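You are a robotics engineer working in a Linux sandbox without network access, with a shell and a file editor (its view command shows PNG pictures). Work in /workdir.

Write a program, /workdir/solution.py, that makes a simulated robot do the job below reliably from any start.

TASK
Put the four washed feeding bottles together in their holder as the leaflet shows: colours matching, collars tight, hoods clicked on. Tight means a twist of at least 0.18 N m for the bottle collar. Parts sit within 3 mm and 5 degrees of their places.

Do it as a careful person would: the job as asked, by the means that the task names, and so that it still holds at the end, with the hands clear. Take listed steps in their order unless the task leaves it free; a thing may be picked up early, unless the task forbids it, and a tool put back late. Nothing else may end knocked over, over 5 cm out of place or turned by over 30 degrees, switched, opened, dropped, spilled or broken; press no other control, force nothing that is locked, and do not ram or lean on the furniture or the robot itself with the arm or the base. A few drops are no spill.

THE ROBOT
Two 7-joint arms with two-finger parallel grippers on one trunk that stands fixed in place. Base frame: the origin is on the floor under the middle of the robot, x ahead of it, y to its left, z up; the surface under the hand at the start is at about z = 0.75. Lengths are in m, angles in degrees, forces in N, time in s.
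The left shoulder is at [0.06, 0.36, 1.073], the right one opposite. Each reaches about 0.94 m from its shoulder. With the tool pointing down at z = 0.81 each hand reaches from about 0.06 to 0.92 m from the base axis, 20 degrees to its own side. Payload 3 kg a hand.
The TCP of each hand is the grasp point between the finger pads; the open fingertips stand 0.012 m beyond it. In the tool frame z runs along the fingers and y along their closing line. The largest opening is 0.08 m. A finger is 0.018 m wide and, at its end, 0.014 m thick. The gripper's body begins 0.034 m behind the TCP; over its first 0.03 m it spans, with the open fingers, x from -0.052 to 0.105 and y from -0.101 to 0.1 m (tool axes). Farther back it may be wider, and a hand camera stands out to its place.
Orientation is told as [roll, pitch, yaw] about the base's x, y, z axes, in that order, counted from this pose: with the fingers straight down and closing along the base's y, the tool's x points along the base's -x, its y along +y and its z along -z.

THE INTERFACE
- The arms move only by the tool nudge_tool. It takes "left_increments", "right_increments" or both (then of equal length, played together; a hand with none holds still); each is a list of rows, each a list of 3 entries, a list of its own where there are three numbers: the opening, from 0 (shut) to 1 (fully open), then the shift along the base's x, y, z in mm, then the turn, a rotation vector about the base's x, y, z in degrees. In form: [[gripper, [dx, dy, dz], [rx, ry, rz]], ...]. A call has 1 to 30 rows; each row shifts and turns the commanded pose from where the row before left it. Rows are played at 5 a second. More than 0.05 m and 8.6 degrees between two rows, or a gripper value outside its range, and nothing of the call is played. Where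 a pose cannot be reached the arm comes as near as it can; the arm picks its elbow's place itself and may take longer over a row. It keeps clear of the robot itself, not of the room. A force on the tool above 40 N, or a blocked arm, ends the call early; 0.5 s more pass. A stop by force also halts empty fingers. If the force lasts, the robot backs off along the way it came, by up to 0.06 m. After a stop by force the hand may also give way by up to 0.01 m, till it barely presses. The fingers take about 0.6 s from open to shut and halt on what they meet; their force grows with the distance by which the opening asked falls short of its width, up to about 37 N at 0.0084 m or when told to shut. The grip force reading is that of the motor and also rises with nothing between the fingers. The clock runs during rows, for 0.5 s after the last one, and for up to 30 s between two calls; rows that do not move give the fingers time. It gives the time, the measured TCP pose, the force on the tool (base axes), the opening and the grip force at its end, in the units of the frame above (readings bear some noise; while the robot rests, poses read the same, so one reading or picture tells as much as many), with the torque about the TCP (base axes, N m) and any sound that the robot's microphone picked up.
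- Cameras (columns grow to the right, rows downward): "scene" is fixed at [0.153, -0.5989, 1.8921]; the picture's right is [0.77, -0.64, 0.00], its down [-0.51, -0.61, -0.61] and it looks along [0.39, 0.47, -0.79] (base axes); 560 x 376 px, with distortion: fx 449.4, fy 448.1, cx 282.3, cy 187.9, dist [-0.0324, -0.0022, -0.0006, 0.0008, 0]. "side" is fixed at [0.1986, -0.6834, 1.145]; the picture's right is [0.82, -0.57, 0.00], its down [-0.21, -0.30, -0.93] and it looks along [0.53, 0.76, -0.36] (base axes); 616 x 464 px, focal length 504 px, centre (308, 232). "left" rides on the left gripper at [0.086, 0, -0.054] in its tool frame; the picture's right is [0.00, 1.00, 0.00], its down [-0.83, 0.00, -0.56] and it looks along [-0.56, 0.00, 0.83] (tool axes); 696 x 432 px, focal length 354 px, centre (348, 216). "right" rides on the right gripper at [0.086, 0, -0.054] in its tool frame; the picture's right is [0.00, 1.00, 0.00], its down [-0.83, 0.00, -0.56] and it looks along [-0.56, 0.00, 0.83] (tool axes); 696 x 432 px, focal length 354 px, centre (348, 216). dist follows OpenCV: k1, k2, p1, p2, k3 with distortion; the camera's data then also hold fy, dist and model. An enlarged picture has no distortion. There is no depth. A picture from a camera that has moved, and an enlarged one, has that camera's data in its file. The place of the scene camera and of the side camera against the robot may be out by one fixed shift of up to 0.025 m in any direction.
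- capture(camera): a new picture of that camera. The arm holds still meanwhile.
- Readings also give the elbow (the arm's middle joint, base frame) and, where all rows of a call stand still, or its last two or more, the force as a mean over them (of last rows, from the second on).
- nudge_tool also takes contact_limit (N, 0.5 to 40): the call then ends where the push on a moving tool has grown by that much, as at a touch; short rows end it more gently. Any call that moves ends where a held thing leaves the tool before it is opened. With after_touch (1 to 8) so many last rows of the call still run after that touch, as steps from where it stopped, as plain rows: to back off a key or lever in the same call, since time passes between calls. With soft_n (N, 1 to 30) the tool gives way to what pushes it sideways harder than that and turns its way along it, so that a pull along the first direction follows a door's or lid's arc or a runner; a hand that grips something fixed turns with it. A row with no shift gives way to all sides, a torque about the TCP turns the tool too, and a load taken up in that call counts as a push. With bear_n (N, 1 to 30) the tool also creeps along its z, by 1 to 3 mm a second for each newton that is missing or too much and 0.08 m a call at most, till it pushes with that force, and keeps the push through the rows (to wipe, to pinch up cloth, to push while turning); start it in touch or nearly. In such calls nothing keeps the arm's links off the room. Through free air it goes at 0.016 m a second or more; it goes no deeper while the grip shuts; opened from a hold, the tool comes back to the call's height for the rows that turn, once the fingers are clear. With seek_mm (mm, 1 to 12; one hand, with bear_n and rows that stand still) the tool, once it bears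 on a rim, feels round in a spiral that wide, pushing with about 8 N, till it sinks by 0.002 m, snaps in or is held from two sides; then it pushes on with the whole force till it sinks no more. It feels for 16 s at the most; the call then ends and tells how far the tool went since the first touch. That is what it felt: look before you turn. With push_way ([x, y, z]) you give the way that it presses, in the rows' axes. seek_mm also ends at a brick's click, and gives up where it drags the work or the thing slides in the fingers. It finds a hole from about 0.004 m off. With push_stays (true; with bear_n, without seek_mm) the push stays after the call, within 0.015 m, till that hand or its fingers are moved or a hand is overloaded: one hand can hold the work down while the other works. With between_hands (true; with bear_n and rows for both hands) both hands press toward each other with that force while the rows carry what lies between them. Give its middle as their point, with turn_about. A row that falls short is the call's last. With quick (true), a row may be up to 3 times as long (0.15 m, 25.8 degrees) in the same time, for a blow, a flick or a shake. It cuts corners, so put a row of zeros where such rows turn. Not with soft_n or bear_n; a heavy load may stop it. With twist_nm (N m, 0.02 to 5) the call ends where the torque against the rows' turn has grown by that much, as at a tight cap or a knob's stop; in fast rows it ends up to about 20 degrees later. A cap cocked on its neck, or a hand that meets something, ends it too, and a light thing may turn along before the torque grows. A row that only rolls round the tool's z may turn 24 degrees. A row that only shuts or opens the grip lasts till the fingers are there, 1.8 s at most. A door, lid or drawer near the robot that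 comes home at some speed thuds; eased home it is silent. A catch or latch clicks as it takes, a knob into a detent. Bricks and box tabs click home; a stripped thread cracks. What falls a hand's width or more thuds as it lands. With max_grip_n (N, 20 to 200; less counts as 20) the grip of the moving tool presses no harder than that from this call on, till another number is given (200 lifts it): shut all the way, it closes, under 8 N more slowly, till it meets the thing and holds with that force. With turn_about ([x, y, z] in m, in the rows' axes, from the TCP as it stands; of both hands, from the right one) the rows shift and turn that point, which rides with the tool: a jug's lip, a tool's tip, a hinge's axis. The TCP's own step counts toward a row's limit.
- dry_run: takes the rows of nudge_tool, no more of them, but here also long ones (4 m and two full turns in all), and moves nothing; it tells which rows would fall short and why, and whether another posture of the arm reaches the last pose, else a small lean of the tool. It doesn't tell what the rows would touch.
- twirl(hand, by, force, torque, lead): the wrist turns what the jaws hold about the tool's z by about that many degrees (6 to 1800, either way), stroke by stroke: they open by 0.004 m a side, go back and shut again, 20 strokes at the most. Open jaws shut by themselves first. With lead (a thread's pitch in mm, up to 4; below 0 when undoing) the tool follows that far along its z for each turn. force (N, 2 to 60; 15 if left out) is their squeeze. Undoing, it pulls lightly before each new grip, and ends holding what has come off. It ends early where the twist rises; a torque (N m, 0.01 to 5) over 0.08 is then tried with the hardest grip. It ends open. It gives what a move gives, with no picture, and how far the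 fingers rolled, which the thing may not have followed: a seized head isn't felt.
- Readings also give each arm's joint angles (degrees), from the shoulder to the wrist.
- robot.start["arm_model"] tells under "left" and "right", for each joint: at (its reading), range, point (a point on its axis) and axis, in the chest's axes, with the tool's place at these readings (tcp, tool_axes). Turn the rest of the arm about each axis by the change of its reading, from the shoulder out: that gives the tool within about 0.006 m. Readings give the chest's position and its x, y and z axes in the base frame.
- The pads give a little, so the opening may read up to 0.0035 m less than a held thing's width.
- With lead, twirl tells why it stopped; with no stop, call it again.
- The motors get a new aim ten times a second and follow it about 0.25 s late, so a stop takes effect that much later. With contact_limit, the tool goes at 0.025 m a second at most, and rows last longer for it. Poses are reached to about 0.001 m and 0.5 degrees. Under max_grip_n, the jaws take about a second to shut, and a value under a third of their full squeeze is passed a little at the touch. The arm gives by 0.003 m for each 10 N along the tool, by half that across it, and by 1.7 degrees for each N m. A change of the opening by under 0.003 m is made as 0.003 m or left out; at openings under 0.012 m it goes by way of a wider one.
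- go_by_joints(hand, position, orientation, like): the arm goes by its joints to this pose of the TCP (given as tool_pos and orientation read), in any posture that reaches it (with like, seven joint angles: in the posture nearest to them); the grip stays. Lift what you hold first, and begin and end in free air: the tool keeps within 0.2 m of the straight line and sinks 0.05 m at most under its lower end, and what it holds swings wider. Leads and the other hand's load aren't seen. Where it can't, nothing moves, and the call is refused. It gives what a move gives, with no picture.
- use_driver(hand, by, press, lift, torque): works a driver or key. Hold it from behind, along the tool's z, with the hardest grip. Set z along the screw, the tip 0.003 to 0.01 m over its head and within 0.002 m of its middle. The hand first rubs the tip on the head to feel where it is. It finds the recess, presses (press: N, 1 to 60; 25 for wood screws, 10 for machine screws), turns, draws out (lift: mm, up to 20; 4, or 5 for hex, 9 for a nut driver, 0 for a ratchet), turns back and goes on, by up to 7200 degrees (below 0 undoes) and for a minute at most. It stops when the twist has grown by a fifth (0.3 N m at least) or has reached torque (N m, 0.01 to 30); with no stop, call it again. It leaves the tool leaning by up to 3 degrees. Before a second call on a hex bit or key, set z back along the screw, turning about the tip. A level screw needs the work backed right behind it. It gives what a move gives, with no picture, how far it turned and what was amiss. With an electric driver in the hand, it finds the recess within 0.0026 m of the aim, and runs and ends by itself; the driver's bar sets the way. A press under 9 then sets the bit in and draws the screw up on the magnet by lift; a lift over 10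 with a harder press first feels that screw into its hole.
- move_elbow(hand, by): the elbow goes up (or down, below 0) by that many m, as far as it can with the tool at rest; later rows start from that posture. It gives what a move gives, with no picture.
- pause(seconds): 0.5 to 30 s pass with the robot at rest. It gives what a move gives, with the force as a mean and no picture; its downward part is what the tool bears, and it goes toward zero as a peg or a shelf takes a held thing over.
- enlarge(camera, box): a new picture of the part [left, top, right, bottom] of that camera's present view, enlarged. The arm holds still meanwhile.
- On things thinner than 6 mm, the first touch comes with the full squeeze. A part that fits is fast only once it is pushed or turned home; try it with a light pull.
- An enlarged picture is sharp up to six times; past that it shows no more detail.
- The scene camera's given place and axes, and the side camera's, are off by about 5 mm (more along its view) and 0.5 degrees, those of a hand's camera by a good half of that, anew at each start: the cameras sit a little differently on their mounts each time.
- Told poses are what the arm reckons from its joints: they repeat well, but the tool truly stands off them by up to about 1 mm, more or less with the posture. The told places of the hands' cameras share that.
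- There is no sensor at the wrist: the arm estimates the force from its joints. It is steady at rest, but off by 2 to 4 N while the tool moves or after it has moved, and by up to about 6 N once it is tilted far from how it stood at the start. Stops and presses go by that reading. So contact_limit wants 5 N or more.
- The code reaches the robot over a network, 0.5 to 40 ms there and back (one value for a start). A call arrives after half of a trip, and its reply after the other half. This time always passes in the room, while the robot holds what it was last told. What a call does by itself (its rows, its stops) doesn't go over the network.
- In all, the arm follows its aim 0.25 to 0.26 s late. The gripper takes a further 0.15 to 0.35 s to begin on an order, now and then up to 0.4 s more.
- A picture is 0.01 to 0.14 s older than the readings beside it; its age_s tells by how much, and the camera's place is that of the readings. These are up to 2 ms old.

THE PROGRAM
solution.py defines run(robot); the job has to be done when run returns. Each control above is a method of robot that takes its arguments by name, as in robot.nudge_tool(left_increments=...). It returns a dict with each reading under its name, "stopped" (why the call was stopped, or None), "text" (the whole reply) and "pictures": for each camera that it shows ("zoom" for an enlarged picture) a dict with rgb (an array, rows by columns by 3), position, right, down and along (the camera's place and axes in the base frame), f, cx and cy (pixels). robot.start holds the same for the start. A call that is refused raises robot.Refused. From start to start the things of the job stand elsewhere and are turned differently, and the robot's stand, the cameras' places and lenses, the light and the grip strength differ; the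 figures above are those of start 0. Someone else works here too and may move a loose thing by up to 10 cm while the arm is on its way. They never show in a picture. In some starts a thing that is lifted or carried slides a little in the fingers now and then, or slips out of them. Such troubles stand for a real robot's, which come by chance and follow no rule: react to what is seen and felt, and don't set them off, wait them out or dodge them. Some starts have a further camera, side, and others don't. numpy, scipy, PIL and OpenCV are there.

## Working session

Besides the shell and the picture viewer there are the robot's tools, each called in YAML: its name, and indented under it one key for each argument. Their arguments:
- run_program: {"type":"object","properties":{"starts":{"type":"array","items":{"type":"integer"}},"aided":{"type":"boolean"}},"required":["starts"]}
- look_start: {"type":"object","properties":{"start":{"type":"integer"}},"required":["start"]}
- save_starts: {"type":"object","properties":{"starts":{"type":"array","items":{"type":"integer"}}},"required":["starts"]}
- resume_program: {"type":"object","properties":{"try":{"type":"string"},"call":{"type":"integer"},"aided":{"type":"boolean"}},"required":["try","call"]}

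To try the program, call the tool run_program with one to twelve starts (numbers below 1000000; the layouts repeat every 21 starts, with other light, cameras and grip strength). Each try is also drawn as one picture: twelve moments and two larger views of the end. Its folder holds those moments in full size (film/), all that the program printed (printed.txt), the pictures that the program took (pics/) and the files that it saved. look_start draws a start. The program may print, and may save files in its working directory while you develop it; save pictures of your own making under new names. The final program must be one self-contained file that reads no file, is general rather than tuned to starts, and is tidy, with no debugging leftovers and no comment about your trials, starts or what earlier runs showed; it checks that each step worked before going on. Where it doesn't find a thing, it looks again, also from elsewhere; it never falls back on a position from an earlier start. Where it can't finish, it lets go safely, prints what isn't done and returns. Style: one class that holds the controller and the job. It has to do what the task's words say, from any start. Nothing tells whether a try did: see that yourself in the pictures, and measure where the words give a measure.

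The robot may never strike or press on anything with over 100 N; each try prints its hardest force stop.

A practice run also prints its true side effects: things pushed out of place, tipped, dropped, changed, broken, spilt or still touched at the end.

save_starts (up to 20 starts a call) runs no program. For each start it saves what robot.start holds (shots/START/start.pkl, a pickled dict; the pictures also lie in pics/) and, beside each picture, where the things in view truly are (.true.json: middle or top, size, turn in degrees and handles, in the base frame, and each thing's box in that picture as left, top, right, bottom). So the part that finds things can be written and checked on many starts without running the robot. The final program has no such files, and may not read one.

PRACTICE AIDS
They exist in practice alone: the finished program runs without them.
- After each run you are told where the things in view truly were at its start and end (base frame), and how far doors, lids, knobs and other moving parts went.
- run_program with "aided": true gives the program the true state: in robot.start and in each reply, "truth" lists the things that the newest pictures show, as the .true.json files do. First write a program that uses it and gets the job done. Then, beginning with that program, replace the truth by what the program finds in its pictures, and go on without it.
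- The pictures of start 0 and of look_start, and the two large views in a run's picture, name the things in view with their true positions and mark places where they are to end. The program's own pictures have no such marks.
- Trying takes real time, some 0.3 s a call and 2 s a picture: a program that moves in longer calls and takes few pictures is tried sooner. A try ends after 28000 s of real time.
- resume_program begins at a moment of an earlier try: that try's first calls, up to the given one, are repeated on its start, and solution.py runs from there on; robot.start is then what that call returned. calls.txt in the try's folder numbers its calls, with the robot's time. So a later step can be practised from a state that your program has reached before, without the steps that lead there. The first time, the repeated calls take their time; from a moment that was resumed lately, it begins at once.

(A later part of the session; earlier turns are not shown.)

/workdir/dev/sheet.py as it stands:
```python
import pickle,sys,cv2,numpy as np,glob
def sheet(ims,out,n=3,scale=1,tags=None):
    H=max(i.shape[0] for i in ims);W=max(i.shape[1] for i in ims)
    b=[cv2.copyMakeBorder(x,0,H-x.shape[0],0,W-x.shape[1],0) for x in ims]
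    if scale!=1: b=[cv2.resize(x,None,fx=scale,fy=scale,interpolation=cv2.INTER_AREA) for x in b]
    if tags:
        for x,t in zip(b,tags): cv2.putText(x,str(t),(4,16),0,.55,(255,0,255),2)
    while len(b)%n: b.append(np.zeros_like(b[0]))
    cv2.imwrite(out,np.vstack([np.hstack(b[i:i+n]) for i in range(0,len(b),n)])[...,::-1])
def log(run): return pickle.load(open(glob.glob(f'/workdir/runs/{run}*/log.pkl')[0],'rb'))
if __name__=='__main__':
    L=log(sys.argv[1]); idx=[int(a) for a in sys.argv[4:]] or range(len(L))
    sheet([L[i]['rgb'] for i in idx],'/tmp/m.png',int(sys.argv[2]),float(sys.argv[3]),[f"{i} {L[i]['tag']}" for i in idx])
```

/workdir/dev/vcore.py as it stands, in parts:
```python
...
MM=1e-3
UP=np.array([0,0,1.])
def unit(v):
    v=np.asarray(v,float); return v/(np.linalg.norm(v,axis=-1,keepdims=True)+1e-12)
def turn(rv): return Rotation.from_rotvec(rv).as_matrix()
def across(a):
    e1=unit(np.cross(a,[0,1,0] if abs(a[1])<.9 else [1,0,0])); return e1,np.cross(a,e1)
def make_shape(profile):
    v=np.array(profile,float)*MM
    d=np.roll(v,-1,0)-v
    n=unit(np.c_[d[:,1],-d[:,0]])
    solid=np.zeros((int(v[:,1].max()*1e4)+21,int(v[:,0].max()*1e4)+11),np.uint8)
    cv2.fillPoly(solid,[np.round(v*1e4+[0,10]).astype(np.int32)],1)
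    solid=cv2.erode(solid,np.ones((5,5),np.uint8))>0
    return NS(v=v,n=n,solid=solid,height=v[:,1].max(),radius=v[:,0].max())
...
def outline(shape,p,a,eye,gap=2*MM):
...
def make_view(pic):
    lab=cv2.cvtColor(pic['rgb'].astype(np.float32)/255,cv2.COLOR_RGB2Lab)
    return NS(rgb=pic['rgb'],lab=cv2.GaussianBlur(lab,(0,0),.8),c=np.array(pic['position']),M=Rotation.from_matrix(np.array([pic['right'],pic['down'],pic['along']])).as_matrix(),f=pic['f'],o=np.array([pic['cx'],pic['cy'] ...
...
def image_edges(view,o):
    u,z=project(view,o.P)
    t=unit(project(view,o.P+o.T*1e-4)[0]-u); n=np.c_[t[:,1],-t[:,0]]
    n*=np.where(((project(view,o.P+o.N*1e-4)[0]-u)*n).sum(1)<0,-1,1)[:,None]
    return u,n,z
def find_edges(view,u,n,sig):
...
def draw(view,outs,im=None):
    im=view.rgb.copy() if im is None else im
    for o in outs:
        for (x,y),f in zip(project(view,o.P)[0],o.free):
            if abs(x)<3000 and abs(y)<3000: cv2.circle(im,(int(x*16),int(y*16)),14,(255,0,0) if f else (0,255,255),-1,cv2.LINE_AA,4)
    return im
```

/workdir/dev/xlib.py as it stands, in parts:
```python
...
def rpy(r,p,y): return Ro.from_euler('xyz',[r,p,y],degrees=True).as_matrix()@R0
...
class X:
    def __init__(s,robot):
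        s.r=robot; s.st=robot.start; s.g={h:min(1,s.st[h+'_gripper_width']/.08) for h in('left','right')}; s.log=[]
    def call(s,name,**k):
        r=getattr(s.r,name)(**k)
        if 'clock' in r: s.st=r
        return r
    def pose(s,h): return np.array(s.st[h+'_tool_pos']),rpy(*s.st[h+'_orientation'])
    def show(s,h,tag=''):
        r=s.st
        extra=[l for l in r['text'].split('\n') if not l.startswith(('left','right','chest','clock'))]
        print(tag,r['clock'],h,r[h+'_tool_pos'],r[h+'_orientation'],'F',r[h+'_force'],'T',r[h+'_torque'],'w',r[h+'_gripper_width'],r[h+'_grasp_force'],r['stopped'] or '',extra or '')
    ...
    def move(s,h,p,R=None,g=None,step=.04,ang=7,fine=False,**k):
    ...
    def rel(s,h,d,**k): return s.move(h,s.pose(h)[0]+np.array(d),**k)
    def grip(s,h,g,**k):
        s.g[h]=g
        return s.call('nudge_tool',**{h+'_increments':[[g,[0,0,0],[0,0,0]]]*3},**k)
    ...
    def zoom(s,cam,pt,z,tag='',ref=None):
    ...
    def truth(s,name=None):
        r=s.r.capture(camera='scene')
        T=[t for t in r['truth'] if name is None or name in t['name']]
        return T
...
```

View /tmp/m.png

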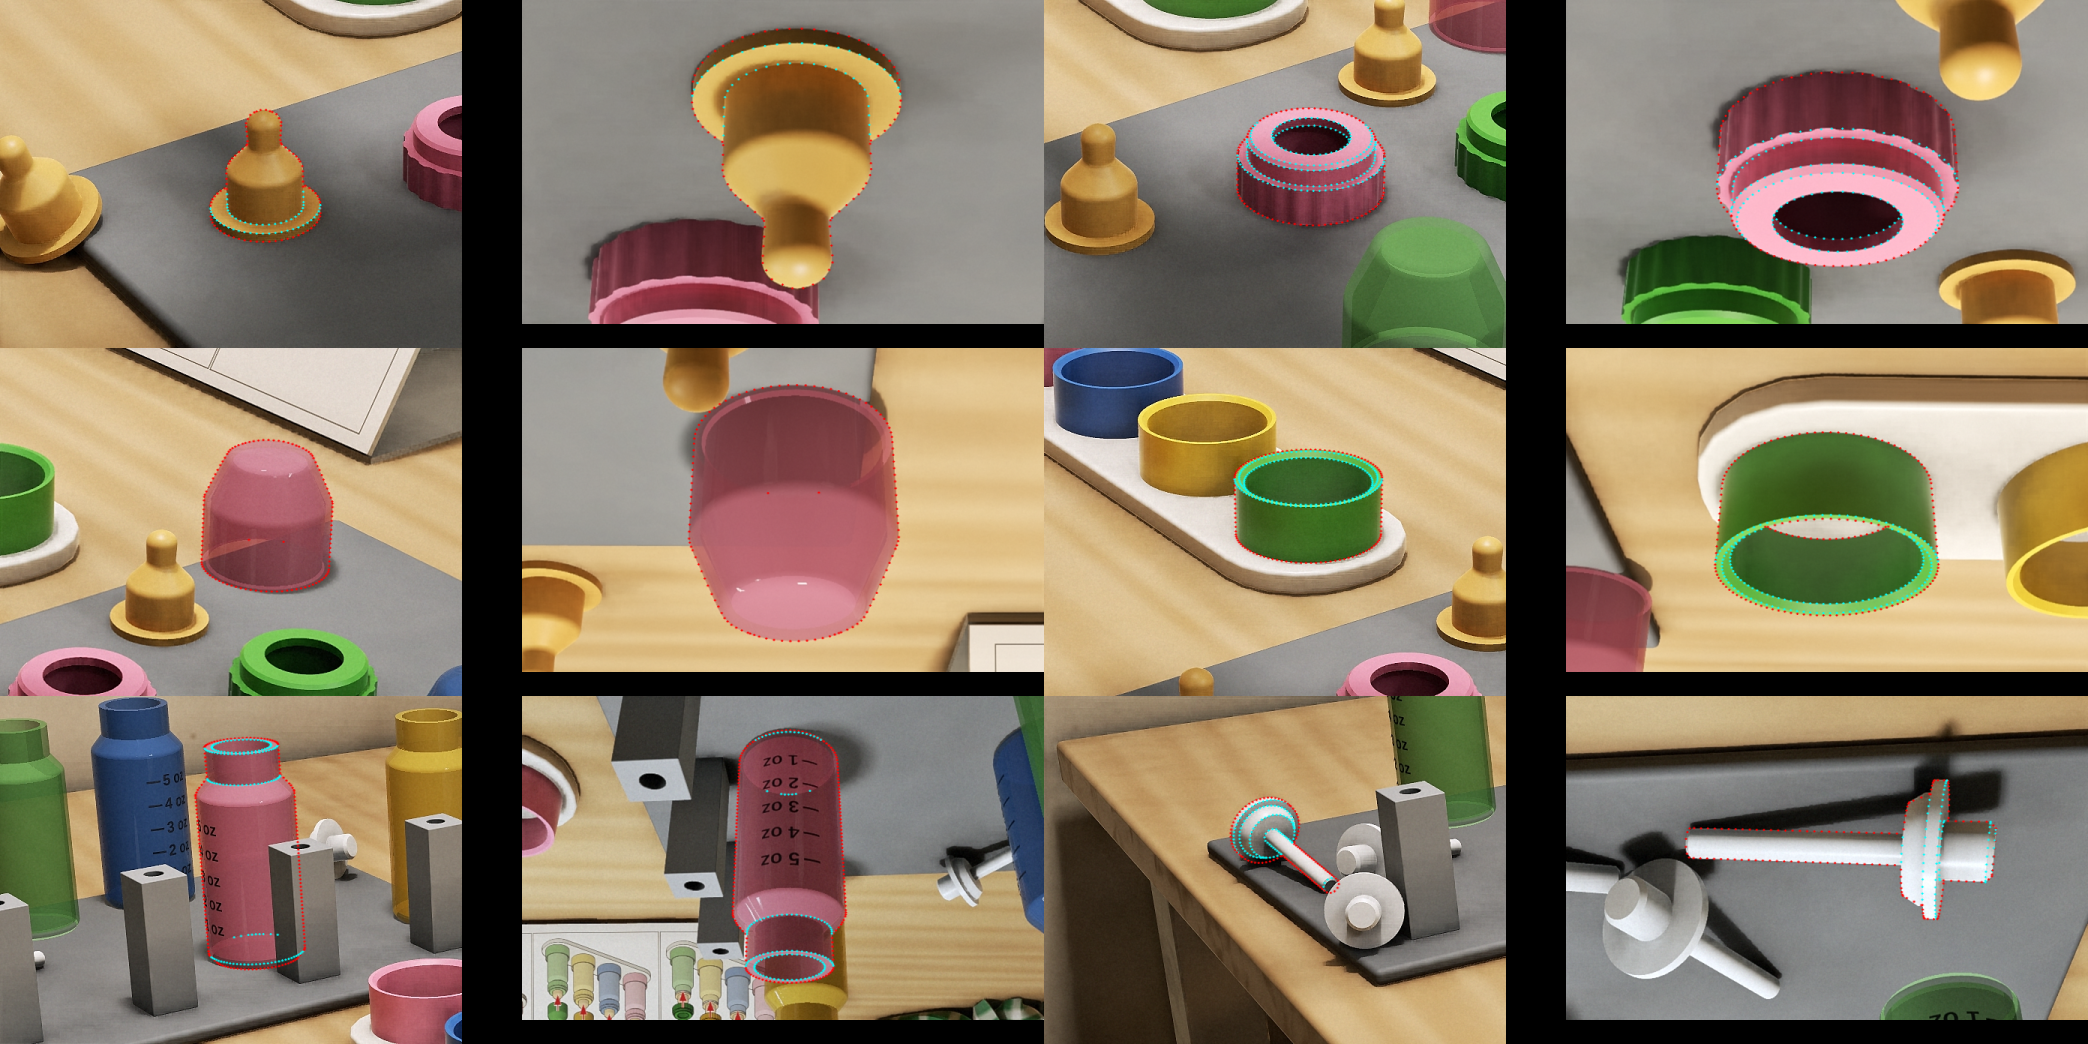

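```bash
cd /workdir/dev; cat > cal0.py <<'E'
from vcore import *
from sheet import *
from xlib import rpy
from scipy.optimize import least_squares
np.set_printoptions(precision=2,suppress=True,linewidth=200)
PROF=dict(
teat=[(0,0),(18,0),(18,2.9),(12.5,2.9),(12.5,16.2),(11.6,18),(5.8,24.2),(5.3,26),(5.7,33),(4.7,35.2),(2.3,36.8),(0,37.5)],
collar=[(19,0),(25,0),(25,13),(21.8,13),(21.8,18.7),(20.6,20),(13.3,20),(13.3,17),(19,17)],
hood=[(22.5,0),(25,0),(25,27),(16.5,45.3),(13.4,47),(0,47),(0,45),(15,44),(22.5,27)],
bottle=[(0,0),(23,0),(25,2.5),(25,87.2),(23.9,89.4),(18.5,96),(18.5,112),(15,112),(15,2),(0,2)],
ring=[(26.2,10),(30,10),(30,34),(28.3,34),(26.2,32)],
tube=[(0,0),(4,0),(4,60),(12,60),(14.5,66),(17.5,66),(17.5,69),(7.5,69),(7.5,80.6),(6,82),(0,82)])
SH={k:make_shape(v) for k,v in PROF.items()}
def fit1(v,kind,p,a,sigs=(1.5,1,.7,.5,.3,.3),coarse=True):
    sh=SH[kind]; p=np.array(p,float)
    if coarse:
        o=outline(sh,p,a,v.c); u,n,z=image_edges(v,o)
        B=cv2.GaussianBlur(v.lab,(0,0),1.5); gx=cv2.Sobel(B,-1,1,0)/8; gy=cv2.Sobel(B,-1,0,1)/8
        R=int(8*MM*v.f/z.mean()); S=np.mgrid[-R:R+1:2,-R:R+1:2].reshape(2,-1).T
        q=np.clip((u+S[:,None]).astype(int),0,[gx.shape[1]-1,gx.shape[0]-1])
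        g=np.linalg.norm(gx[q[...,1],q[...,0]]*n[:,:1]+gy[q[...,1],q[...,0]]*n[:,1:],axis=2)
        b=S[(g/(g+1.5)).sum(1).argmax()]; p=p+b@v.M[:2]*z.mean()/v.f
    for sg in sigs:
        o=outline(sh,p,a,v.c,1*MM); u,n,z=image_edges(v,o); px=v.f/z.mean()*MM
        d,w=find_edges(v,u,n,max(sg*px,.8)); d=d/px; w=w/(1+(d/sg*1.5)**2)
        G=n@v.M[:2]-((n*(u-v.o)).sum(1)/v.f)[:,None]*v.M[2]
        p=p+np.linalg.solve(G.T@(G*w[:,None])+.01*np.eye(3),G.T@(w*d))*MM
    return p
if __name__=='__main__':
  L=log('006')
  init=dict(teat=([.533,-.115,.758],UP),collar=([.605,-.134,.758],UP),hood=([.741,-.071,.758],UP),ring=([.668,.019,.75],UP),bottle=([.649,.405,.758],UP))
  a=unit([-.18,.96,.21]); init['tube']=(np.array([.469,.466,.77])-a*.041,a)
  for k,y in enumerate((.25,.173,.096)): init[f'ring{k}']=([.670+(y-.135)*.017,y,.75],UP)
  for h in('left','right'):
    obs=[]
    for p in L:
        if p['cam']!=h or p['tag']=='fing': continue
        v=make_view(p)
        for name in(['ring0','ring1','ring2'] if p['tag']=='holder' else [p['tag']]):
            q=fit1(v,name.rstrip('012'),*init[name]); obs.append((name,v,v.M@(q-v.c)))
    names=sorted({o[0] for o in obs})
    def res(x,zz=False):
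        r=[]
        for nm,v,q in obs:
            w=v.c+v.M.T@(turn(x[3:6]*MM)@q+x[:3]*MM); e=(w-init[nm][0])/MM-x[6+3*names.index(nm):][:3]
            r.append(v.M@e*[1,1,.5])
        for i,nm in enumerate(names):
            if nm!='tube': r.append([x[8+3*i]*.5])
        return np.concatenate(r+[x[:3]*.05,x[3:6]*.03])
    s=least_squares(res,np.zeros(6+3*len(names)))
    print(h,s.x[:6],np.sqrt(np.mean(s.fun**2))); print(names,s.x[6:].reshape(-1,3).T); print(s.fun[:3*len(obs)].reshape(-1,3).T)
    M0=np.array([[0,1,0],[-.826,0,-.563],[-.563,0,.826]]); print('tool frame',M0.T@s.x[:3])
  ims=[]
  for p in L[1:9]: print(p['state'][p['cam']+'_gripper_width'],end=' ')
  sheet([cv2.resize(L[i]['rgb'][300:425,x:x+150],None,fx=6,fy=6,interpolation=cv2.INTER_CUBIC) for i,x in((1,470),(4,270))],'/tmp/m.png',2)
E
python3 cal0.py
```

```text
left [ 0.07  1.55 -1.05 -2.27 -3.46 -0.82] 0.6767759470833903
['bottle', 'ring0', 'ring1', 'ring2', 'tube'] [[ 0.9   1.91  2.37  2.72  0.21]
 [ 0.73  3.19  0.66 -2.08  0.92]
 [ 0.61 -1.09 -1.18 -1.19  0.41]]
[[ 0.    0.19  0.1   0.15  0.42 -0.37 -0.76  0.22  0.32  0.44  0.56  0.78 -0.48 -0.59 -0.73  0.04  0.04 -0.21 -0.07 -0.04]
 [-1.03 -1.15  0.14  0.25  0.28 -0.38 -0.89  0.55  0.54  0.68 -0.43 -0.75  0.12  0.3   0.6   0.73  0.57 -0.02 -0.11 -0.01]
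 [-1.1  -0.98  0.43  0.78  0.51 -1.18 -1.97  0.63  0.73  0.79 -0.75 -1.55  0.88  1.18  1.8  -0.82 -0.93  0.43  0.38  0.77]]
tool frame [-0.68  0.07 -1.74]
right [-1.59 -0.61 -2.05 11.13  1.58 -2.99] 0.3763440246516568
['collar', 'hood', 'ring', 'teat'] [[-0.01  0.4   0.35 -0.73]
 [ 0.53  0.96 -0.69  0.6 ]
 [-0.05 -0.75 -0.5   0.71]]
[[ 0.17  0.12  0.02  0.06 -0.57  0.01  0.31  0.31  0.56 -0.08 -0.32 -0.25  0.12 -0.11 -0.25 -0.08]
 [-0.37  0.03  0.23  0.24 -0.82  0.03  0.35  0.3  -0.48 -0.09  0.04  0.24  0.25  0.09  0.05 -0.09]
 [-0.97 -0.02  0.29  0.37 -0.97 -0.09  0.52  0.4  -0.8   0.11  0.45  0.51 -0.93  0.04  0.54  0.55]]
tool frame [ 1.66 -1.59 -1.35]
0.08 0.048 0.0241 0.0 0.08 0.048 0.0241 0.0 
```

View /tmp/m.png

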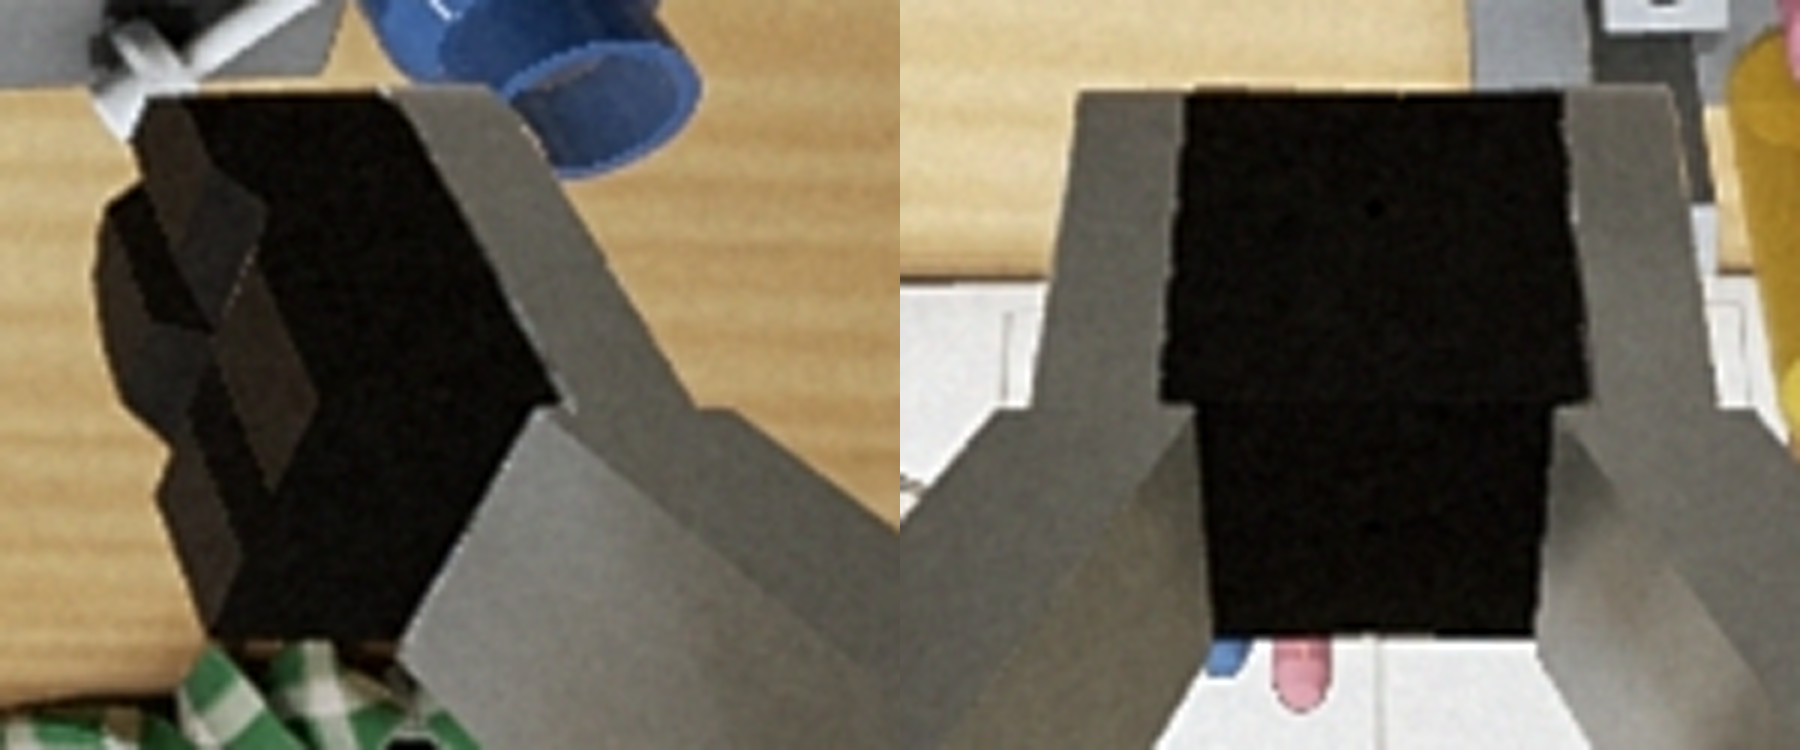

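```bash
cd /workdir/dev; python3 - <<'E'
import re
s=open('cal0.py').read()
prof=s[s.index('PROF=dict('):s.index('def fit1')]
open('xvis.py','w').write(prof+'''
CAL=dict(left=([0.07,1.55,-1.05],[-2.27,-3.46,-0.82]),right=([-1.59,-0.61,-2.05],[11.13,1.58,-2.99]))
np.set_printoptions(precision=4,suppress=True,linewidth=200)
def cview(p):
    v=make_view(p)
    if p['cam'] in CAL:
        t,r=CAL[p['cam']]; v.c=v.c+v.M.T@np.array(t)*MM; v.M=turn(np.array(r)*MM).T@v.M
    return v
def fitp(v,kind,p,a,R=8,free=False,sigs=(1.5,1.5,1,1,.7,.5,.5,.3,.3)):
    sh=SH[kind]; p=np.array(p,float); a=unit(a)
    if R:
        o=outline(sh,p,a,v.c); u,n,z=image_edges(v,o)
        B=cv2.GaussianBlur(v.lab,(0,0),1.5); gx=cv2.Sobel(B,-1,1,0)/8; gy=cv2.Sobel(B,-1,0,1)/8
        R=int(R*MM*v.f/z.mean()); S=np.mgrid[-R:R+1:2,-R:R+1:2].reshape(2,-1).T
        q=np.clip((u+S[:,None]).astype(int),0,[gx.shape[1]-1,gx.shape[0]-1])
        g=np.linalg.norm(gx[q[...,1],q[...,0]]*n[:,:1]+gy[q[...,1],q[...,0]]*n[:,1:],axis=2)
        b=S[(g/(g+1.5)).sum(1).argmax()]; p=p+b@v.M[:2]*z.mean()/v.f
    for sg in sigs:
        o=outline(sh,p,a,v.c,1*MM); u,n,z=image_edges(v,o); px=v.f/z.mean()*MM
        d,w=find_edges(v,u,n,max(sg*px,.8)); d=d/px; w=w/(1+(d/sg*1.5)**2)
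        G=n@v.M[:2]-((n*(u-v.o)).sum(1)/v.f)[:,None]*v.M[2]
        e=np.array(across(a)); m=p+a*sh.height/2
        J=np.c_[G,np.cross((o.P-m)/.03,G)@e.T*free]
        x=np.linalg.solve(J.T@(J*w[:,None])+.05*np.eye(5),J.T@(w*d))
        a=turn(x[3:]@e/30)@a; p=m+x[:3]*MM-a*sh.height/2
    return p,a,w.mean()
def see(x,h,kind,p,a=UP,z=None,R=8,free=False,tag=''):
    x.call('pause',seconds=.5)
    pic=x.pic(h,kind+tag) if z is None else x.zoom(h,np.array(p)+unit(a)*SH[kind].height/2,z,kind+tag)
    v=cview(pic); p,a,q=fitp(v,kind,p,a,R,free)
    pic['raw']=pic['rgb']; pic['rgb']=draw(v,[outline(SH[kind],p,a,v.c)])
    print('  see',kind,tag,p,a,'tilt %.1f q %.2f'%(np.degrees(np.arccos(a[2])),q)); return p,a
def inhand(x,h,kind,p,a,free=True,tag=' held'):
    # p,a in the tool frame
    t,R=x.pose(h); p,a=see(x,h,kind,t+R@p,R@a,R=3,free=free,tag=tag); t,R=x.pose(h)
    p,a=R.T@(p-t),R.T@a; print('   in tool',p/MM,a); return p,a
def totool(x,h,p,a):
    t,R=x.pose(h); return R.T@(p-t),R.T@a
def look(x,h,pt,R,d):
    x.move(h,np.array(pt)-R@[-.563,0,.826]*d-R@[.086,0,-.054],R)
def down(x,h,d,lim,step=2,tag='',**k):
    n=int(abs(d)/step); r=x.call('nudge_tool',**{h+'_increments':[[x.g[h],[0,0,-d/n],[0,0,0]]]*n},contact_limit=lim,**k); x.show(h,tag); return r
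def tr(x,name,near):
    T=x.truth(name); t=min(T,key=lambda t:np.linalg.norm(np.array(t['centre'][:2])-near[:2])); print('  truth',t['name'],t['centre'],t['yaw'],t['tilt'])
''')
E
cat > e3.py <<'E'
def main(x):
    h='left'; x.side=x.pic('side')
    x.move('right',[.45,-.35,1.0],rpy(0,0,0))
    R=rpy(0,0,0)
    x.move(h,[.62,.05,1.0],R); x.move(h,[.668,.019,.87],R,fine=True)
    ring,_=see(x,h,'ring',[.668,.019,.75],z=1.6)
    x.move(h,[.62,.1,1.0],R)
    x.move(h,[.567,.517,.95],R,fine=True)
    b,_=see(x,h,'bottle',[.567,.517,.758])
    x.move(h,b+[0,0,.14],R,fine=True); x.move(h,b+[0,0,.082],R,fine=True,step=.02); x.show(h,'at bottle')
    x.grip(h,0); x.show(h,'gripped')
    p,a=totool(x,h,b,UP)
    x.rel(h,[0,0,.14]); x.show(h,'lifted')
    p,a=inhand(x,h,'bottle',p,a)
    x.move(h,[.668,.019,.98],R)
    x.move(h,ring+[0,0,.044]-R@p,R,fine=True)
    p,a=inhand(x,h,'bottle',p,a)
    ring2,_=see(x,h,'ring',ring,R=2)
    x.move(h,ring+[0,0,.04]-R@p,R,fine=True); x.show(h,'above ring')
    down(x,h,15,8,tag='enter'); down(x,h,20,8,tag='in'); tr(x,'feeding',ring)
    down(x,h,10,25,step=1,tag='press'); tr(x,'feeding',ring); tr(x,'holder',ring)
    x.rel(h,[0,0,.002]); x.show(h,'relax')
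    for i in range(3):
        x.call('nudge_tool',left_increments=[[0,[0,0,0],[0,0,-2]]]*4,twist_nm=.5); x.show(h,'twist'); tr(x,'feeding',ring); tr(x,'holder',ring)
    x.grip(h,.8); x.rel(h,[0,0,.1]); tr(x,'feeding',ring)
    see(x,h,'bottle',ring+[0,0,.01],free=True)
E
cd ..; cat dev/xlib.py dev/vcore.py dev/xvis.py dev/e3.py > solution.py
```

```text
(no output)
```

run_program:
  starts: [0]
  aided: true

```text
start 0: the program ran to its end; ended at 56 s after 56 calls; force stops 0; side effects: none; picture: runs/007_start0/film.png
truly, at the start (base frame, m): bottle holder middle [0.67, 0.135, 0.767], turned -91.0 degrees; feeding bottle middle [0.649, 0.405, 0.814], turned -91.0 degrees; vent tube middle [0.478, 0.368, 0.77], turned -18.0 degrees; rubber teat middle [0.533, -0.115, 0.777], turned -67.0 degrees; feeding bottle middle [0.641, 0.533, 0.814], turned 18.0 degrees; vent tube middle [0.469, 0.466, 0.77], turned -167.0 degrees; rubber teat middle [0.466, -0.079, 0.774], turned -61.0 degrees; feeding bottle middle [0.763, 0.415, 0.814], turned 48.0 degrees; vent tube middle [0.514, 0.43, 0.77], turned -55.0 degrees; rubber teat middle [0.675, -0.088, 0.777], turned -90.0 degrees; feeding bottle middle [0.567, 0.517, 0.814], turned -90.0 degrees; vent tube middle [0.73, 0.535, 0.77], turned 35.0 degrees; rubber teat middle [0.835, -0.153, 0.769], turned -93.0 degrees; bottle collar middle [0.605, -0.134, 0.768], turned 13.0 degrees; bottle hood middle [0.741, -0.071, 0.781], turned 103.0 degrees; bottle collar middle [0.943, -0.267, 0.76], turned -126.0 degrees
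truly, at the end (base frame, m): bottle holder middle [0.671, 0.134, 0.767], turned -91.0 degrees; feeding bottle middle [0.649, 0.405, 0.814], turned -91.0 degrees; vent tube middle [0.478, 0.368, 0.77], turned -18.0 degrees; rubber teat middle [0.533, -0.115, 0.777], turned -67.0 degrees; feeding bottle middle [0.641, 0.533, 0.814], turned 18.0 degrees; vent tube middle [0.469, 0.466, 0.77], turned -167.0 degrees; rubber teat middle [0.466, -0.079, 0.774], turned -61.0 degrees; feeding bottle middle [0.763, 0.415, 0.814], turned 48.0 degrees; vent tube middle [0.514, 0.43, 0.77], turned -55.0 degrees; rubber teat middle [0.675, -0.088, 0.777], turned -90.0 degrees; feeding bottle middle [0.67, 0.018, 0.816], turned -113.0 degrees; vent tube middle [0.73, 0.535, 0.77], turned 35.0 degrees; rubber teat middle [0.835, -0.153, 0.769], turned -93.0 degrees; bottle collar middle [0.605, -0.134, 0.768], turned 13.0 degrees; bottle hood middle [0.741, -0.071, 0.781], turned 103.0 degrees; bottle collar middle [0.943, -0.267, 0.76], turned -126.0 degrees
0.3, 0.0] F [0.1, -0.6, -1.8] T [-0.03, 0.0, -0.02] w 0.08 0.1  
gripped 25.2 left [0.5663, 0.5167, 0.8407] [0.1, 0.3, 0.0] F [-0.1, -0.4, -2.4] T [-0.04, -0.02, 0.01] w 0.0493 37.1  
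lifted 26.5 left [0.5659, 0.5166, 0.9804] [0.1, 0.2, 0.0] F [0.7, -2.5, -0.8] T [0.22, 0.18, 0.01] w 0.0493 36.8  
  see bottle  held [0.5657 0.5165 0.8992] [-0.0091 -0.0047  0.9999] tilt 0.6 q 0.53
   in tool [ 0.0729 -0.1746 80.9213] [ 0.0108 -0.0029 -0.9999]
  see bottle  held [0.6686 0.0181 0.7921] [-0.0114 -0.0007  0.9999] tilt 0.7 q 0.51
   in tool [ 0.0472  0.0752 80.8844] [ 0.0079 -0.0024 -1.    ]
  see ring  [0.6686 0.0181 0.7497] [0. 0. 1.] tilt 0.0 q 0.38
above ring 38.4 left [0.6692, 0.0181, 0.8697] [0.2, 0.1, 0.0] F [0.9, -1.6, 0.8] T [0.14, 0.11, -0.02] w 0.0493 36.9  
enter 40.3 left [0.669, 0.0177, 0.8548] [0.2, 0.1, 0.0] F [-0.7, -0.9, 0.7] T [0.12, -0.11, 0.05] w 0.0493 36.9  
in 42.8 left [0.6693, 0.0178, 0.8424] [0.2, 0.2, 0.0] F [2.0, -0.5, 2.4] T [0.11, 0.23, 0.02] w 0.0493 37.0 stopped in row 10 (left hand): the force on the tool changed by as much as was asked; the commanded pose now lies on the row's line, as far along as the tool got ["stopped in row 10 (left hand): the force on the tool changed by as much as was asked; the commanded pose now lies on the row's line, as far along as the tool got"]
  truth feeding bottle [0.669, 0.017, 0.816] -90.0 0
press 45.4 left [0.6698, 0.0174, 0.8421] [0.4, 0.0, 0.1] F [-5.4, 3.3, 22.7] T [0.35, 0.31, 0.04] w 0.0493 36.5  
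  truth feeding bottle [0.67, 0.017, 0.816] -90.0 1
  truth bottle holder [0.67, 0.135, 0.767] -91.0 0
relax 46.1 left [0.6699, 0.0179, 0.8421] [0.0, 0.0, 0.0] F [-0.6, 1.4, 16.2] T [0.22, 0.26, 0.01] w 0.0493 36.9  
twist 47.9 left [0.6699, 0.0179, 0.8422] [0.2, 0.1, -7.3] F [-2.4, 2.4, 16.2] T [0.46, 0.11, 0.12] w 0.0493 36.9  
  truth feeding bottle [0.67, 0.017, 0.816] -97.0 1
  truth bottle holder [0.67, 0.134, 0.767] -91.0 0
twist 50.1 left [0.6697, 0.0177, 0.8421] [0.2, -0.4, -15.6] F [-2.2, 0.9, 15.7] T [0.3, -0.1, 0.16] w 0.0493 37.2  
  truth feeding bottle [0.67, 0.017, 0.816] -105.0 1
  truth bottle holder [0.671, 0.134, 0.767] -91.0 0
twist 51.9 left [0.6705, 0.0177, 0.8422] [0.0, -0.3, -23.5] F [-0.5, 0.9, 14.2] T [0.4, 0.11, 0.11] w 0.0493 36.9  
  truth feeding bottle [0.67, 0.017, 0.816] -113.0 1
  truth bottle holder [0.671, 0.134, 0.767] -91.0 0
  truth feeding bottle [0.67, 0.018, 0.816] -113.0 0
  see bottle  [0.67   0.0185 0.7604] [-0.0026  0.0039  1.    ] tilt 0.3 q 0.64
```

```bash
cd /workdir; cat $(ls -d runs/* | tail -1)/printed.txt
```

```text
  see ring  [0.6688 0.0179 0.7485] [0. 0. 1.] tilt 0.0 q 0.81
  see bottle  [0.5662 0.517  0.7589] [0. 0. 1.] tilt 0.0 q 0.74
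at bottle 23.2 left [0.5662, 0.5166, 0.8409] [0.1, 0.3, 0.0] F [0.1, -0.6, -1.8] T [-0.03, 0.0, -0.02] w 0.08 0.1  
gripped 25.2 left [0.5663, 0.5167, 0.8407] [0.1, 0.3, 0.0] F [-0.1, -0.4, -2.4] T [-0.04, -0.02, 0.01] w 0.0493 37.1  
lifted 26.5 left [0.5659, 0.5166, 0.9804] [0.1, 0.2, 0.0] F [0.7, -2.5, -0.8] T [0.22, 0.18, 0.01] w 0.0493 36.8  
  see bottle  held [0.5657 0.5165 0.8992] [-0.0091 -0.0047  0.9999] tilt 0.6 q 0.53
   in tool [ 0.0729 -0.1746 80.9213] [ 0.0108 -0.0029 -0.9999]
  see bottle  held [0.6686 0.0181 0.7921] [-0.0114 -0.0007  0.9999] tilt 0.7 q 0.51
   in tool [ 0.0472  0.0752 80.8844] [ 0.0079 -0.0024 -1.    ]
  see ring  [0.6686 0.0181 0.7497] [0. 0. 1.] tilt 0.0 q 0.38
above ring 38.4 left [0.6692, 0.0181, 0.8697] [0.2, 0.1, 0.0] F [0.9, -1.6, 0.8] T [0.14, 0.11, -0.02] w 0.0493 36.9  
enter 40.3 left [0.669, 0.0177, 0.8548] [0.2, 0.1, 0.0] F [-0.7, -0.9, 0.7] T [0.12, -0.11, 0.05] w 0.0493 36.9  
in 42.8 left [0.6693, 0.0178, 0.8424] [0.2, 0.2, 0.0] F [2.0, -0.5, 2.4] T [0.11, 0.23, 0.02] w 0.0493 37.0 stopped in row 10 (left hand): the force on the tool changed by as much as was asked; the commanded pose now lies on the row's line, as far along as the tool got ["stopped in row 10 (left hand): the force on the tool changed by as much as was asked; the commanded pose now lies on the row's line, as far along as the tool got"]
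  truth feeding bottle [0.669, 0.017, 0.816] -90.0 0
press 45.4 left [0.6698, 0.0174, 0.8421] [0.4, 0.0, 0.1] F [-5.4, 3.3, 22.7] T [0.35, 0.31, 0.04] w 0.0493 36.5  
  truth feeding bottle [0.67, 0.017, 0.816] -90.0 1
  truth bottle holder [0.67, 0.135, 0.767] -91.0 0
relax 46.1 left [0.6699, 0.0179, 0.8421] [0.0, 0.0, 0.0] F [-0.6, 1.4, 16.2] T [0.22, 0.26, 0.01] w 0.0493 36.9  
twist 47.9 left [0.6699, 0.0179, 0.8422] [0.2, 0.1, -7.3] F [-2.4, 2.4, 16.2] T [0.46, 0.11, 0.12] w 0.0493 36.9  
  truth feeding bottle [0.67, 0.017, 0.816] -97.0 1
  truth bottle holder [0.67, 0.134, 0.767] -91.0 0
twist 50.1 left [0.6697, 0.0177, 0.8421] [0.2, -0.4, -15.6] F [-2.2, 0.9, 15.7] T [0.3, -0.1, 0.16] w 0.0493 37.2  
  truth feeding bottle [0.67, 0.017, 0.816] -105.0 1
  truth bottle holder [0.671, 0.134, 0.767] -91.0 0
twist 51.9 left [0.6705, 0.0177, 0.8422] [0.0, -0.3, -23.5] F [-0.5, 0.9, 14.2] T [0.4, 0.11, 0.11] w 0.0493 36.9  
  truth feeding bottle [0.67, 0.017, 0.816] -113.0 1
  truth bottle holder [0.671, 0.134, 0.767] -91.0 0
  truth feeding bottle [0.67, 0.018, 0.816] -113.0 0
  see bottle  [0.67   0.0185 0.7604] [-0.0026  0.0039  1.    ] tilt 0.3 q 0.64
```

```bash
cd /workdir/dev; cat > e4.py <<'E'
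def frame(z,x):
    z=unit(z); x=unit(x-z*(x@z)); return np.c_[x,np.cross(z,x),z]
def main(x):
    h='left'; side=x.pic('side')
    x.move(h,[.6,.1,1.0],rpy(0,0,0)); x.move(h,[.46,.46,.95],rpy(0,0,0))
    a=unit([-.18,.96,.21]); p=np.array([.469,.466,.77])-a*.041
    u=unit(UP-a*a[2]); ph=np.radians(45)
    R=frame(-(a*np.cos(ph)+u*np.sin(ph)),-a)
    g=p+a*.0845
    x.move(h,g-R[:,2]*.12,R); x.show(h)
    x.move(h,g-R[:,2]*.06,R,g=.4,fine=True); x.show(h)
    p,a=see(x,h,'tube',p,a,free=True)
    u=unit(UP-a*a[2]); R=frame(-(a*np.cos(ph)+u*np.sin(ph)),-a); g=p+a*.0845
    x.move(h,g-R[:,2]*.03,R,fine=True); x.move(h,g,R,fine=True,step=.01); x.show(h,'at')
    x.zoom('side',g,6,'at',side)
    pt,at=totool(x,h,p,a); print(pt,at)
    x.grip(h,0); x.show(h,'gripped')
    inhand(x,h,'tube',pt,at)
    x.rel(h,[0,0,.2]); x.show(h,'lifted')
    pt,at=inhand(x,h,'tube',pt,at)
    x.zoom('side',x.pose(h)[0],6,'held',side)
    b=np.array([.670,.0185,.760])
    R=rpy(0,-45,0); R=Ro.align_vectors([UP],[R@at])[0].as_matrix()@R
    x.move(h,[.6,.25,1.0],rpy(0,-20,0)); x.move(h,b+[0,0,.125]-R@pt,R,fine=True); x.show(h,'above')
    pt,at=inhand(x,h,'tube',pt,at)
    b,_=see(x,h,'bottle',b,R=4)
    R=Ro.align_vectors([UP],[R@at])[0].as_matrix()@R
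    x.move(h,b+[0,0,.056]-R@pt,R,fine=True,step=.02); x.show(h,'plug above')
    x.zoom('side',b+[0,0,.112],6,'plug',side)
    down(x,h,14,6,step=1,tag='seat'); tr(x,'tube',b)
    down(x,h,3,10,step=1,tag='press'); tr(x,'tube',b)
    x.zoom('side',b+[0,0,.112],6,'seat',side)
    x.grip(h,.4); x.rel(h,-R[:,2]*.06);  tr(x,'tube',b)
    see(x,h,'tube',b+[0,0,.046],free=True)
    x.zoom('side',b+[0,0,.112],6,'done',side)
    x.move(h,[.5,.3,1.0],rpy(0,0,0),g=1)
E
cd ..; cat dev/xlib.py dev/vcore.py dev/xvis.py dev/e4.py > solution.py
```

```text
(no output)
```

resume_program:
  try: "runs/007_start0"
  call: 56
  aided: true

```text
start 0: the program ran to its end; ended at 102 s after 47 calls; force stops 0; side effects: none; picture: runs/008_start0/film.png
truly, at the start (base frame, m): bottle holder middle [0.67, 0.135, 0.767], turned -91.0 degrees; feeding bottle middle [0.649, 0.405, 0.814], turned -91.0 degrees; vent tube middle [0.478, 0.368, 0.77], turned -18.0 degrees; rubber teat middle [0.533, -0.115, 0.777], turned -67.0 degrees; feeding bottle middle [0.641, 0.533, 0.814], turned 18.0 degrees; vent tube middle [0.469, 0.466, 0.77], turned -167.0 degrees; rubber teat middle [0.466, -0.079, 0.774], turned -61.0 degrees; feeding bottle middle [0.763, 0.415, 0.814], turned 48.0 degrees; vent tube middle [0.514, 0.43, 0.77], turned -55.0 degrees; rubber teat middle [0.675, -0.088, 0.777], turned -90.0 degrees; feeding bottle middle [0.567, 0.517, 0.814], turned -90.0 degrees; vent tube middle [0.73, 0.535, 0.77], turned 35.0 degrees; rubber teat middle [0.835, -0.153, 0.769], turned -93.0 degrees; bottle collar middle [0.605, -0.134, 0.768], turned 13.0 degrees; bottle hood middle [0.741, -0.071, 0.781], turned 103.0 degrees; bottle collar middle [0.943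, -0.267, 0.76], turned -126.0 degrees
truly, at the end (base frame, m): bottle holder middle [0.671, 0.134, 0.767], turned -91.0 degrees; feeding bottle middle [0.649, 0.405, 0.814], turned -91.0 degrees; vent tube middle [0.478, 0.368, 0.77], turned -18.0 degrees; rubber teat middle [0.533, -0.115, 0.777], turned -67.0 degrees; feeding bottle middle [0.641, 0.533, 0.814], turned 18.0 degrees; vent tube middle [0.669, 0.019, 0.847], turned 109.0 degrees; rubber teat middle [0.466, -0.079, 0.774], turned -61.0 degrees; feeding bottle middle [0.763, 0.415, 0.814], turned 48.0 degrees; vent tube middle [0.514, 0.43, 0.77], turned -56.0 degrees; rubber teat middle [0.675, -0.088, 0.777], turned -90.0 degrees; feeding bottle middle [0.669, 0.018, 0.816], turned -114.0 degrees; vent tube middle [0.73, 0.535, 0.77], turned 35.0 degrees; rubber teat middle [0.835, -0.153, 0.769], turned -93.0 degrees; bottle collar middle [0.605, -0.134, 0.768], turned 13.0 degrees; bottle hood middle [0.741, -0.071, 0.781], turned 103.0 degrees; bottle collar middle [0.943, -0.267, 0.76], turned -126.0 degrees
 64.1 left [0.4498, 0.5712, 0.8791] [0.3, 33.1, 100.7] F [-0.8, -0.8, 0.8] T [0.03, -0.06, -0.08] w 0.0644 0.0  
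 66.8 left [0.4557, 0.5397, 0.8302] [-0.2, 32.8, 100.5] F [-2.7, 1.1, -0.1] T [-0.34, -0.41, 0.08] w 0.0322 0.0  
  see tube  [0.4773 0.4275 0.7624] [-0.1831  0.9608  0.2082] tilt 78.0 q 0.69
at 73.5 left [0.4622, 0.5086, 0.7799] [0.2, 33.1, 100.8] F [-0.9, 0.1, 1.3] T [-0.05, -0.12, 0.02] w 0.0322 0.0  
[0.0595 0.0002 0.0597] [-0.7056  0.0023 -0.7086]
gripped 75.0 left [0.462, 0.5088, 0.7799] [-0.1, 32.9, 100.7] F [-0.5, -0.2, 1.0] T [-0.07, -0.1, 0.03] w 0.0129 37.0  
  see tube  held [0.4789 0.4276 0.7621] [-0.1904  0.9585  0.2124] tilt 77.7 q 0.54
   in tool [59.8897 -1.4037 60.0035] [-0.705   0.0079 -0.7091]
lifted 77.7 left [0.4614, 0.5083, 0.9794] [0.0, 32.9, 100.7] F [-0.7, 0.5, -1.8] T [-0.2, -0.05, -0.13] w 0.0129 37.2  
  see tube  held [0.4784 0.4271 0.9624] [-0.1899  0.9602  0.2051] tilt 78.2 q 0.52
   in tool [60.3018 -1.6267 59.8392] [-0.7103  0.0071 -0.7038]
above 86.3 left [0.671, 0.0198, 0.9701] [0.2, -45.3, -0.1] F [-0.4, -2.2, 2.3] T [0.18, -0.03, 0.39] w 0.0129 37.5  
  see tube  held [0.6731 0.0195 0.8855] [-0.0236  0.0023  0.9997] tilt 1.4 q 0.51
   in tool [58.8374 -0.4948 61.0143] [-0.6952  0.0048 -0.7188]
  see bottle  [0.668  0.0218 0.7583] [0. 0. 1.] tilt 0.0 q 0.07
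plug above 91.6 left [0.6679, 0.021, 0.8991] [0.4, -43.5, -0.1] F [-0.9, -1.5, 0.4] T [-0.04, -0.22, 0.23] w 0.0129 37.1  
seat 94.8 left [0.6681, 0.0208, 0.8903] [0.3, -43.7, -0.1] F [-1.4, -2.1, 1.0] T [0.08, -0.26, 0.28] w 0.0129 36.6 stopped in row 13 (left hand): the force on the tool changed by as much as was asked; the commanded pose now lies on the row's line, as far along as the tool got ["stopped in row 13 (left hand): the force on the tool changed by as much as was asked; the commanded pose now lies on the row's line, as far along as the tool got"]
  truth vent tube [0.669, 0.02, 0.848] 109.0 1
press 96.0 left [0.6684, 0.0206, 0.89] [0.1, -44.0, 0.0] F [-1.6, -3.4, 5.8] T [0.09, -0.4, 0.32] w 0.0129 37.4  
  truth vent tube [0.669, 0.02, 0.847] 109.0 1
  truth vent tube [0.669, 0.019, 0.847] 109.0 0
  see tube  [0.6678 0.0186 0.8048] [-0.0152  0.0044  0.9999] tilt 0.9 q 0.59
```

```bash
cd /workdir; python3 dev/sheet.py 008 4 .7 1 2 4 5 6 8 9 10; sed -i 's/print(tag,r\[.clock.\],h,/print(tag,r["clock"],/; s/,r\[.stopped.\] or ..,extra or ..)/,[e[:150].replace("the force on the tool changed by as much as was asked; the commanded pose now lies on the row\x27s line, as far along as the tool got","F") if 0 else e.split("; the commanded")[0] for e in extra] or "")/' dev/xlib.py; grep -n "print(tag" dev/xlib.py
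```

```text
18:        print(tag,r["clock"],r[h+'_tool_pos'],r[h+'_orientation'],'F',r[h+'_force'],'T',r[h+'_torque'],'w',r[h+'_gripper_width'],r[h+'_grasp_force'],[e[:150].replace("the force on the tool changed by as much as was asked; the commanded pose now lies on the row's line, as far along as the tool got","F") if 0 else e.split("; the commanded")[0] for e in extra] or "")
```

View /tmp/m.png

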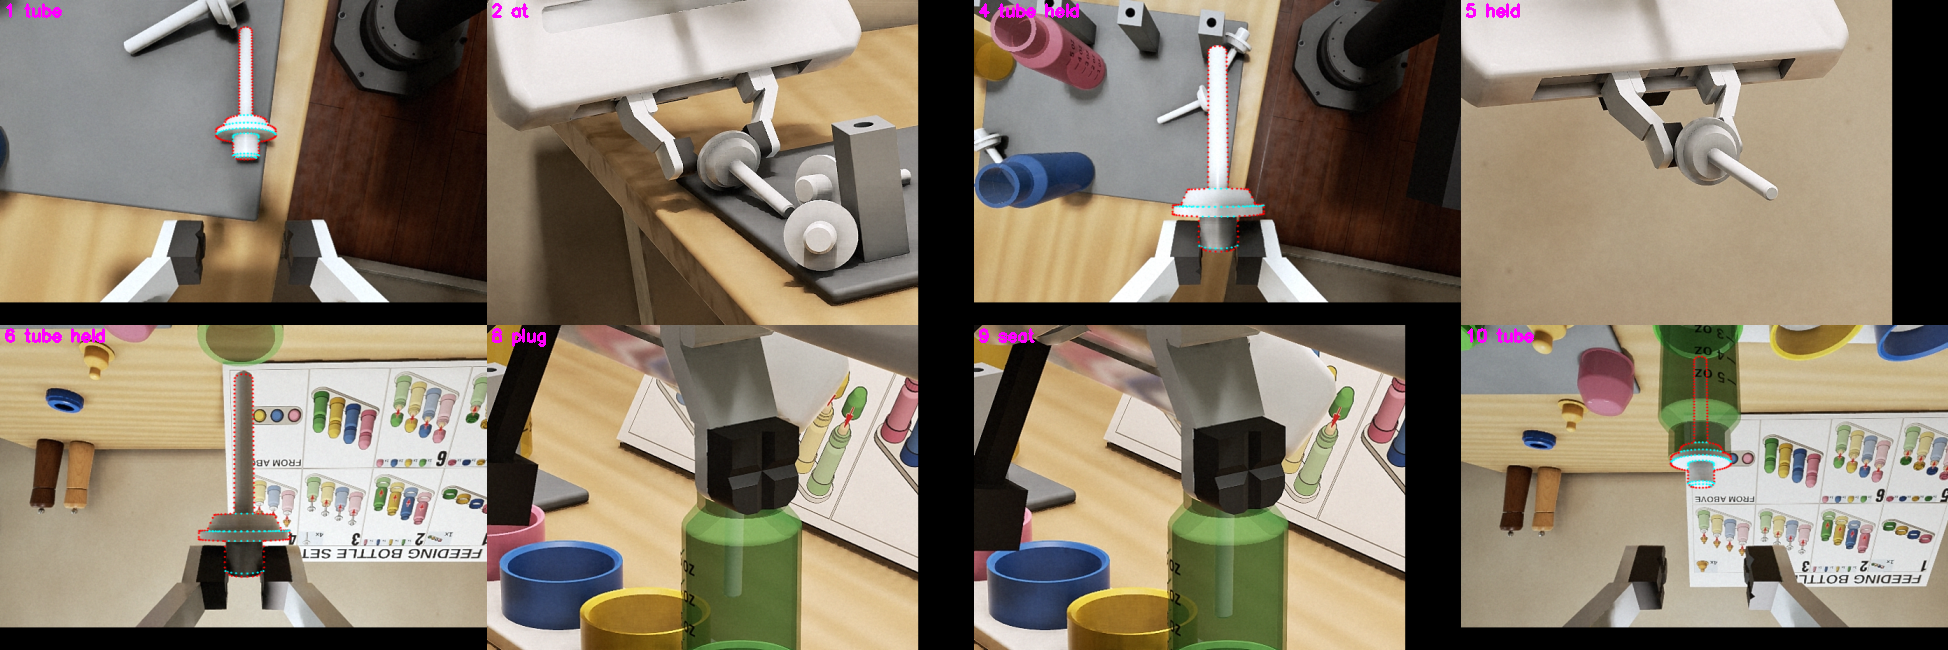

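```bash
cd /workdir/dev; tail -2 ../runs/008_start0/calls.txt; cat > e5.py <<'E'
def pick(x,h,kind,p,hz,R,g,**k):
    x.move(h,np.r_[p[:2],.98],R,g=g); x.move(h,np.array(p)+[0,0,.09],R,fine=True)
    p,_=see(x,h,kind,p,z=2,R=14)
    x.move(h,p+[0,0,hz+.03],R,fine=True); x.move(h,p+[0,0,hz],R,fine=True,step=.01)
    pt,at=totool(x,h,p,UP)
    x.grip(h,0,**k); x.show(h,'gripped'); x.rel(h,[0,0,.2]); x.show(h,'lifted')
    return inhand(x,h,kind,pt,at)
def main(x):
    h='right'; side=x.pic('side'); R=rpy(0,0,0)
    b=np.array([.669,.0185,.760])
    pt,at=pick(x,h,'teat',[.533,-.115,.758],.018,R,.6)
    x.move(h,b+[0,0,.17]-R@pt,R,fine=True)
    b,_=see(x,h,'bottle',b,R=3); b[2]=.76
    x.move(h,b+[0,0,.132]-R@pt,R,fine=True); x.show(h,'above')
    down(x,h,24,6,tag='seat'); tr(x,'teat',b)
    down(x,h,4,15,step=1,tag='press'); tr(x,'teat',b)
    x.zoom('side',b+[0,0,.12],6,'teat',side)
    x.grip(h,.5); x.rel(h,[0,0,.07]); tr(x,'teat',b)
    t,_=see(x,h,'teat',b+[0,0,.115],z=2,R=3)
    pt,at=pick(x,h,'collar',[.605,-.134,.758],.0195,R,.8)
    x.move(h,b+[0,0,.17]-R@pt,R,fine=True)
    b,_=see(x,h,'bottle',b,R=3); b[2]=.76
    x.move(h,b+[0,0,.125]-R@pt,R,fine=True,step=.01); x.show(h,'above')
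    down(x,h,30,6,tag='seat'); tr(x,'collar',b)
    x.zoom('side',b+[0,0,.12],6,'collar',side)
    x.call('pause',seconds=.5)
E
cd ..; cat dev/xlib.py dev/vcore.py dev/xvis.py dev/e5.py > solution.py
```

```text
102 100.1 s enlarge
103 102.3 s nudge_tool
```

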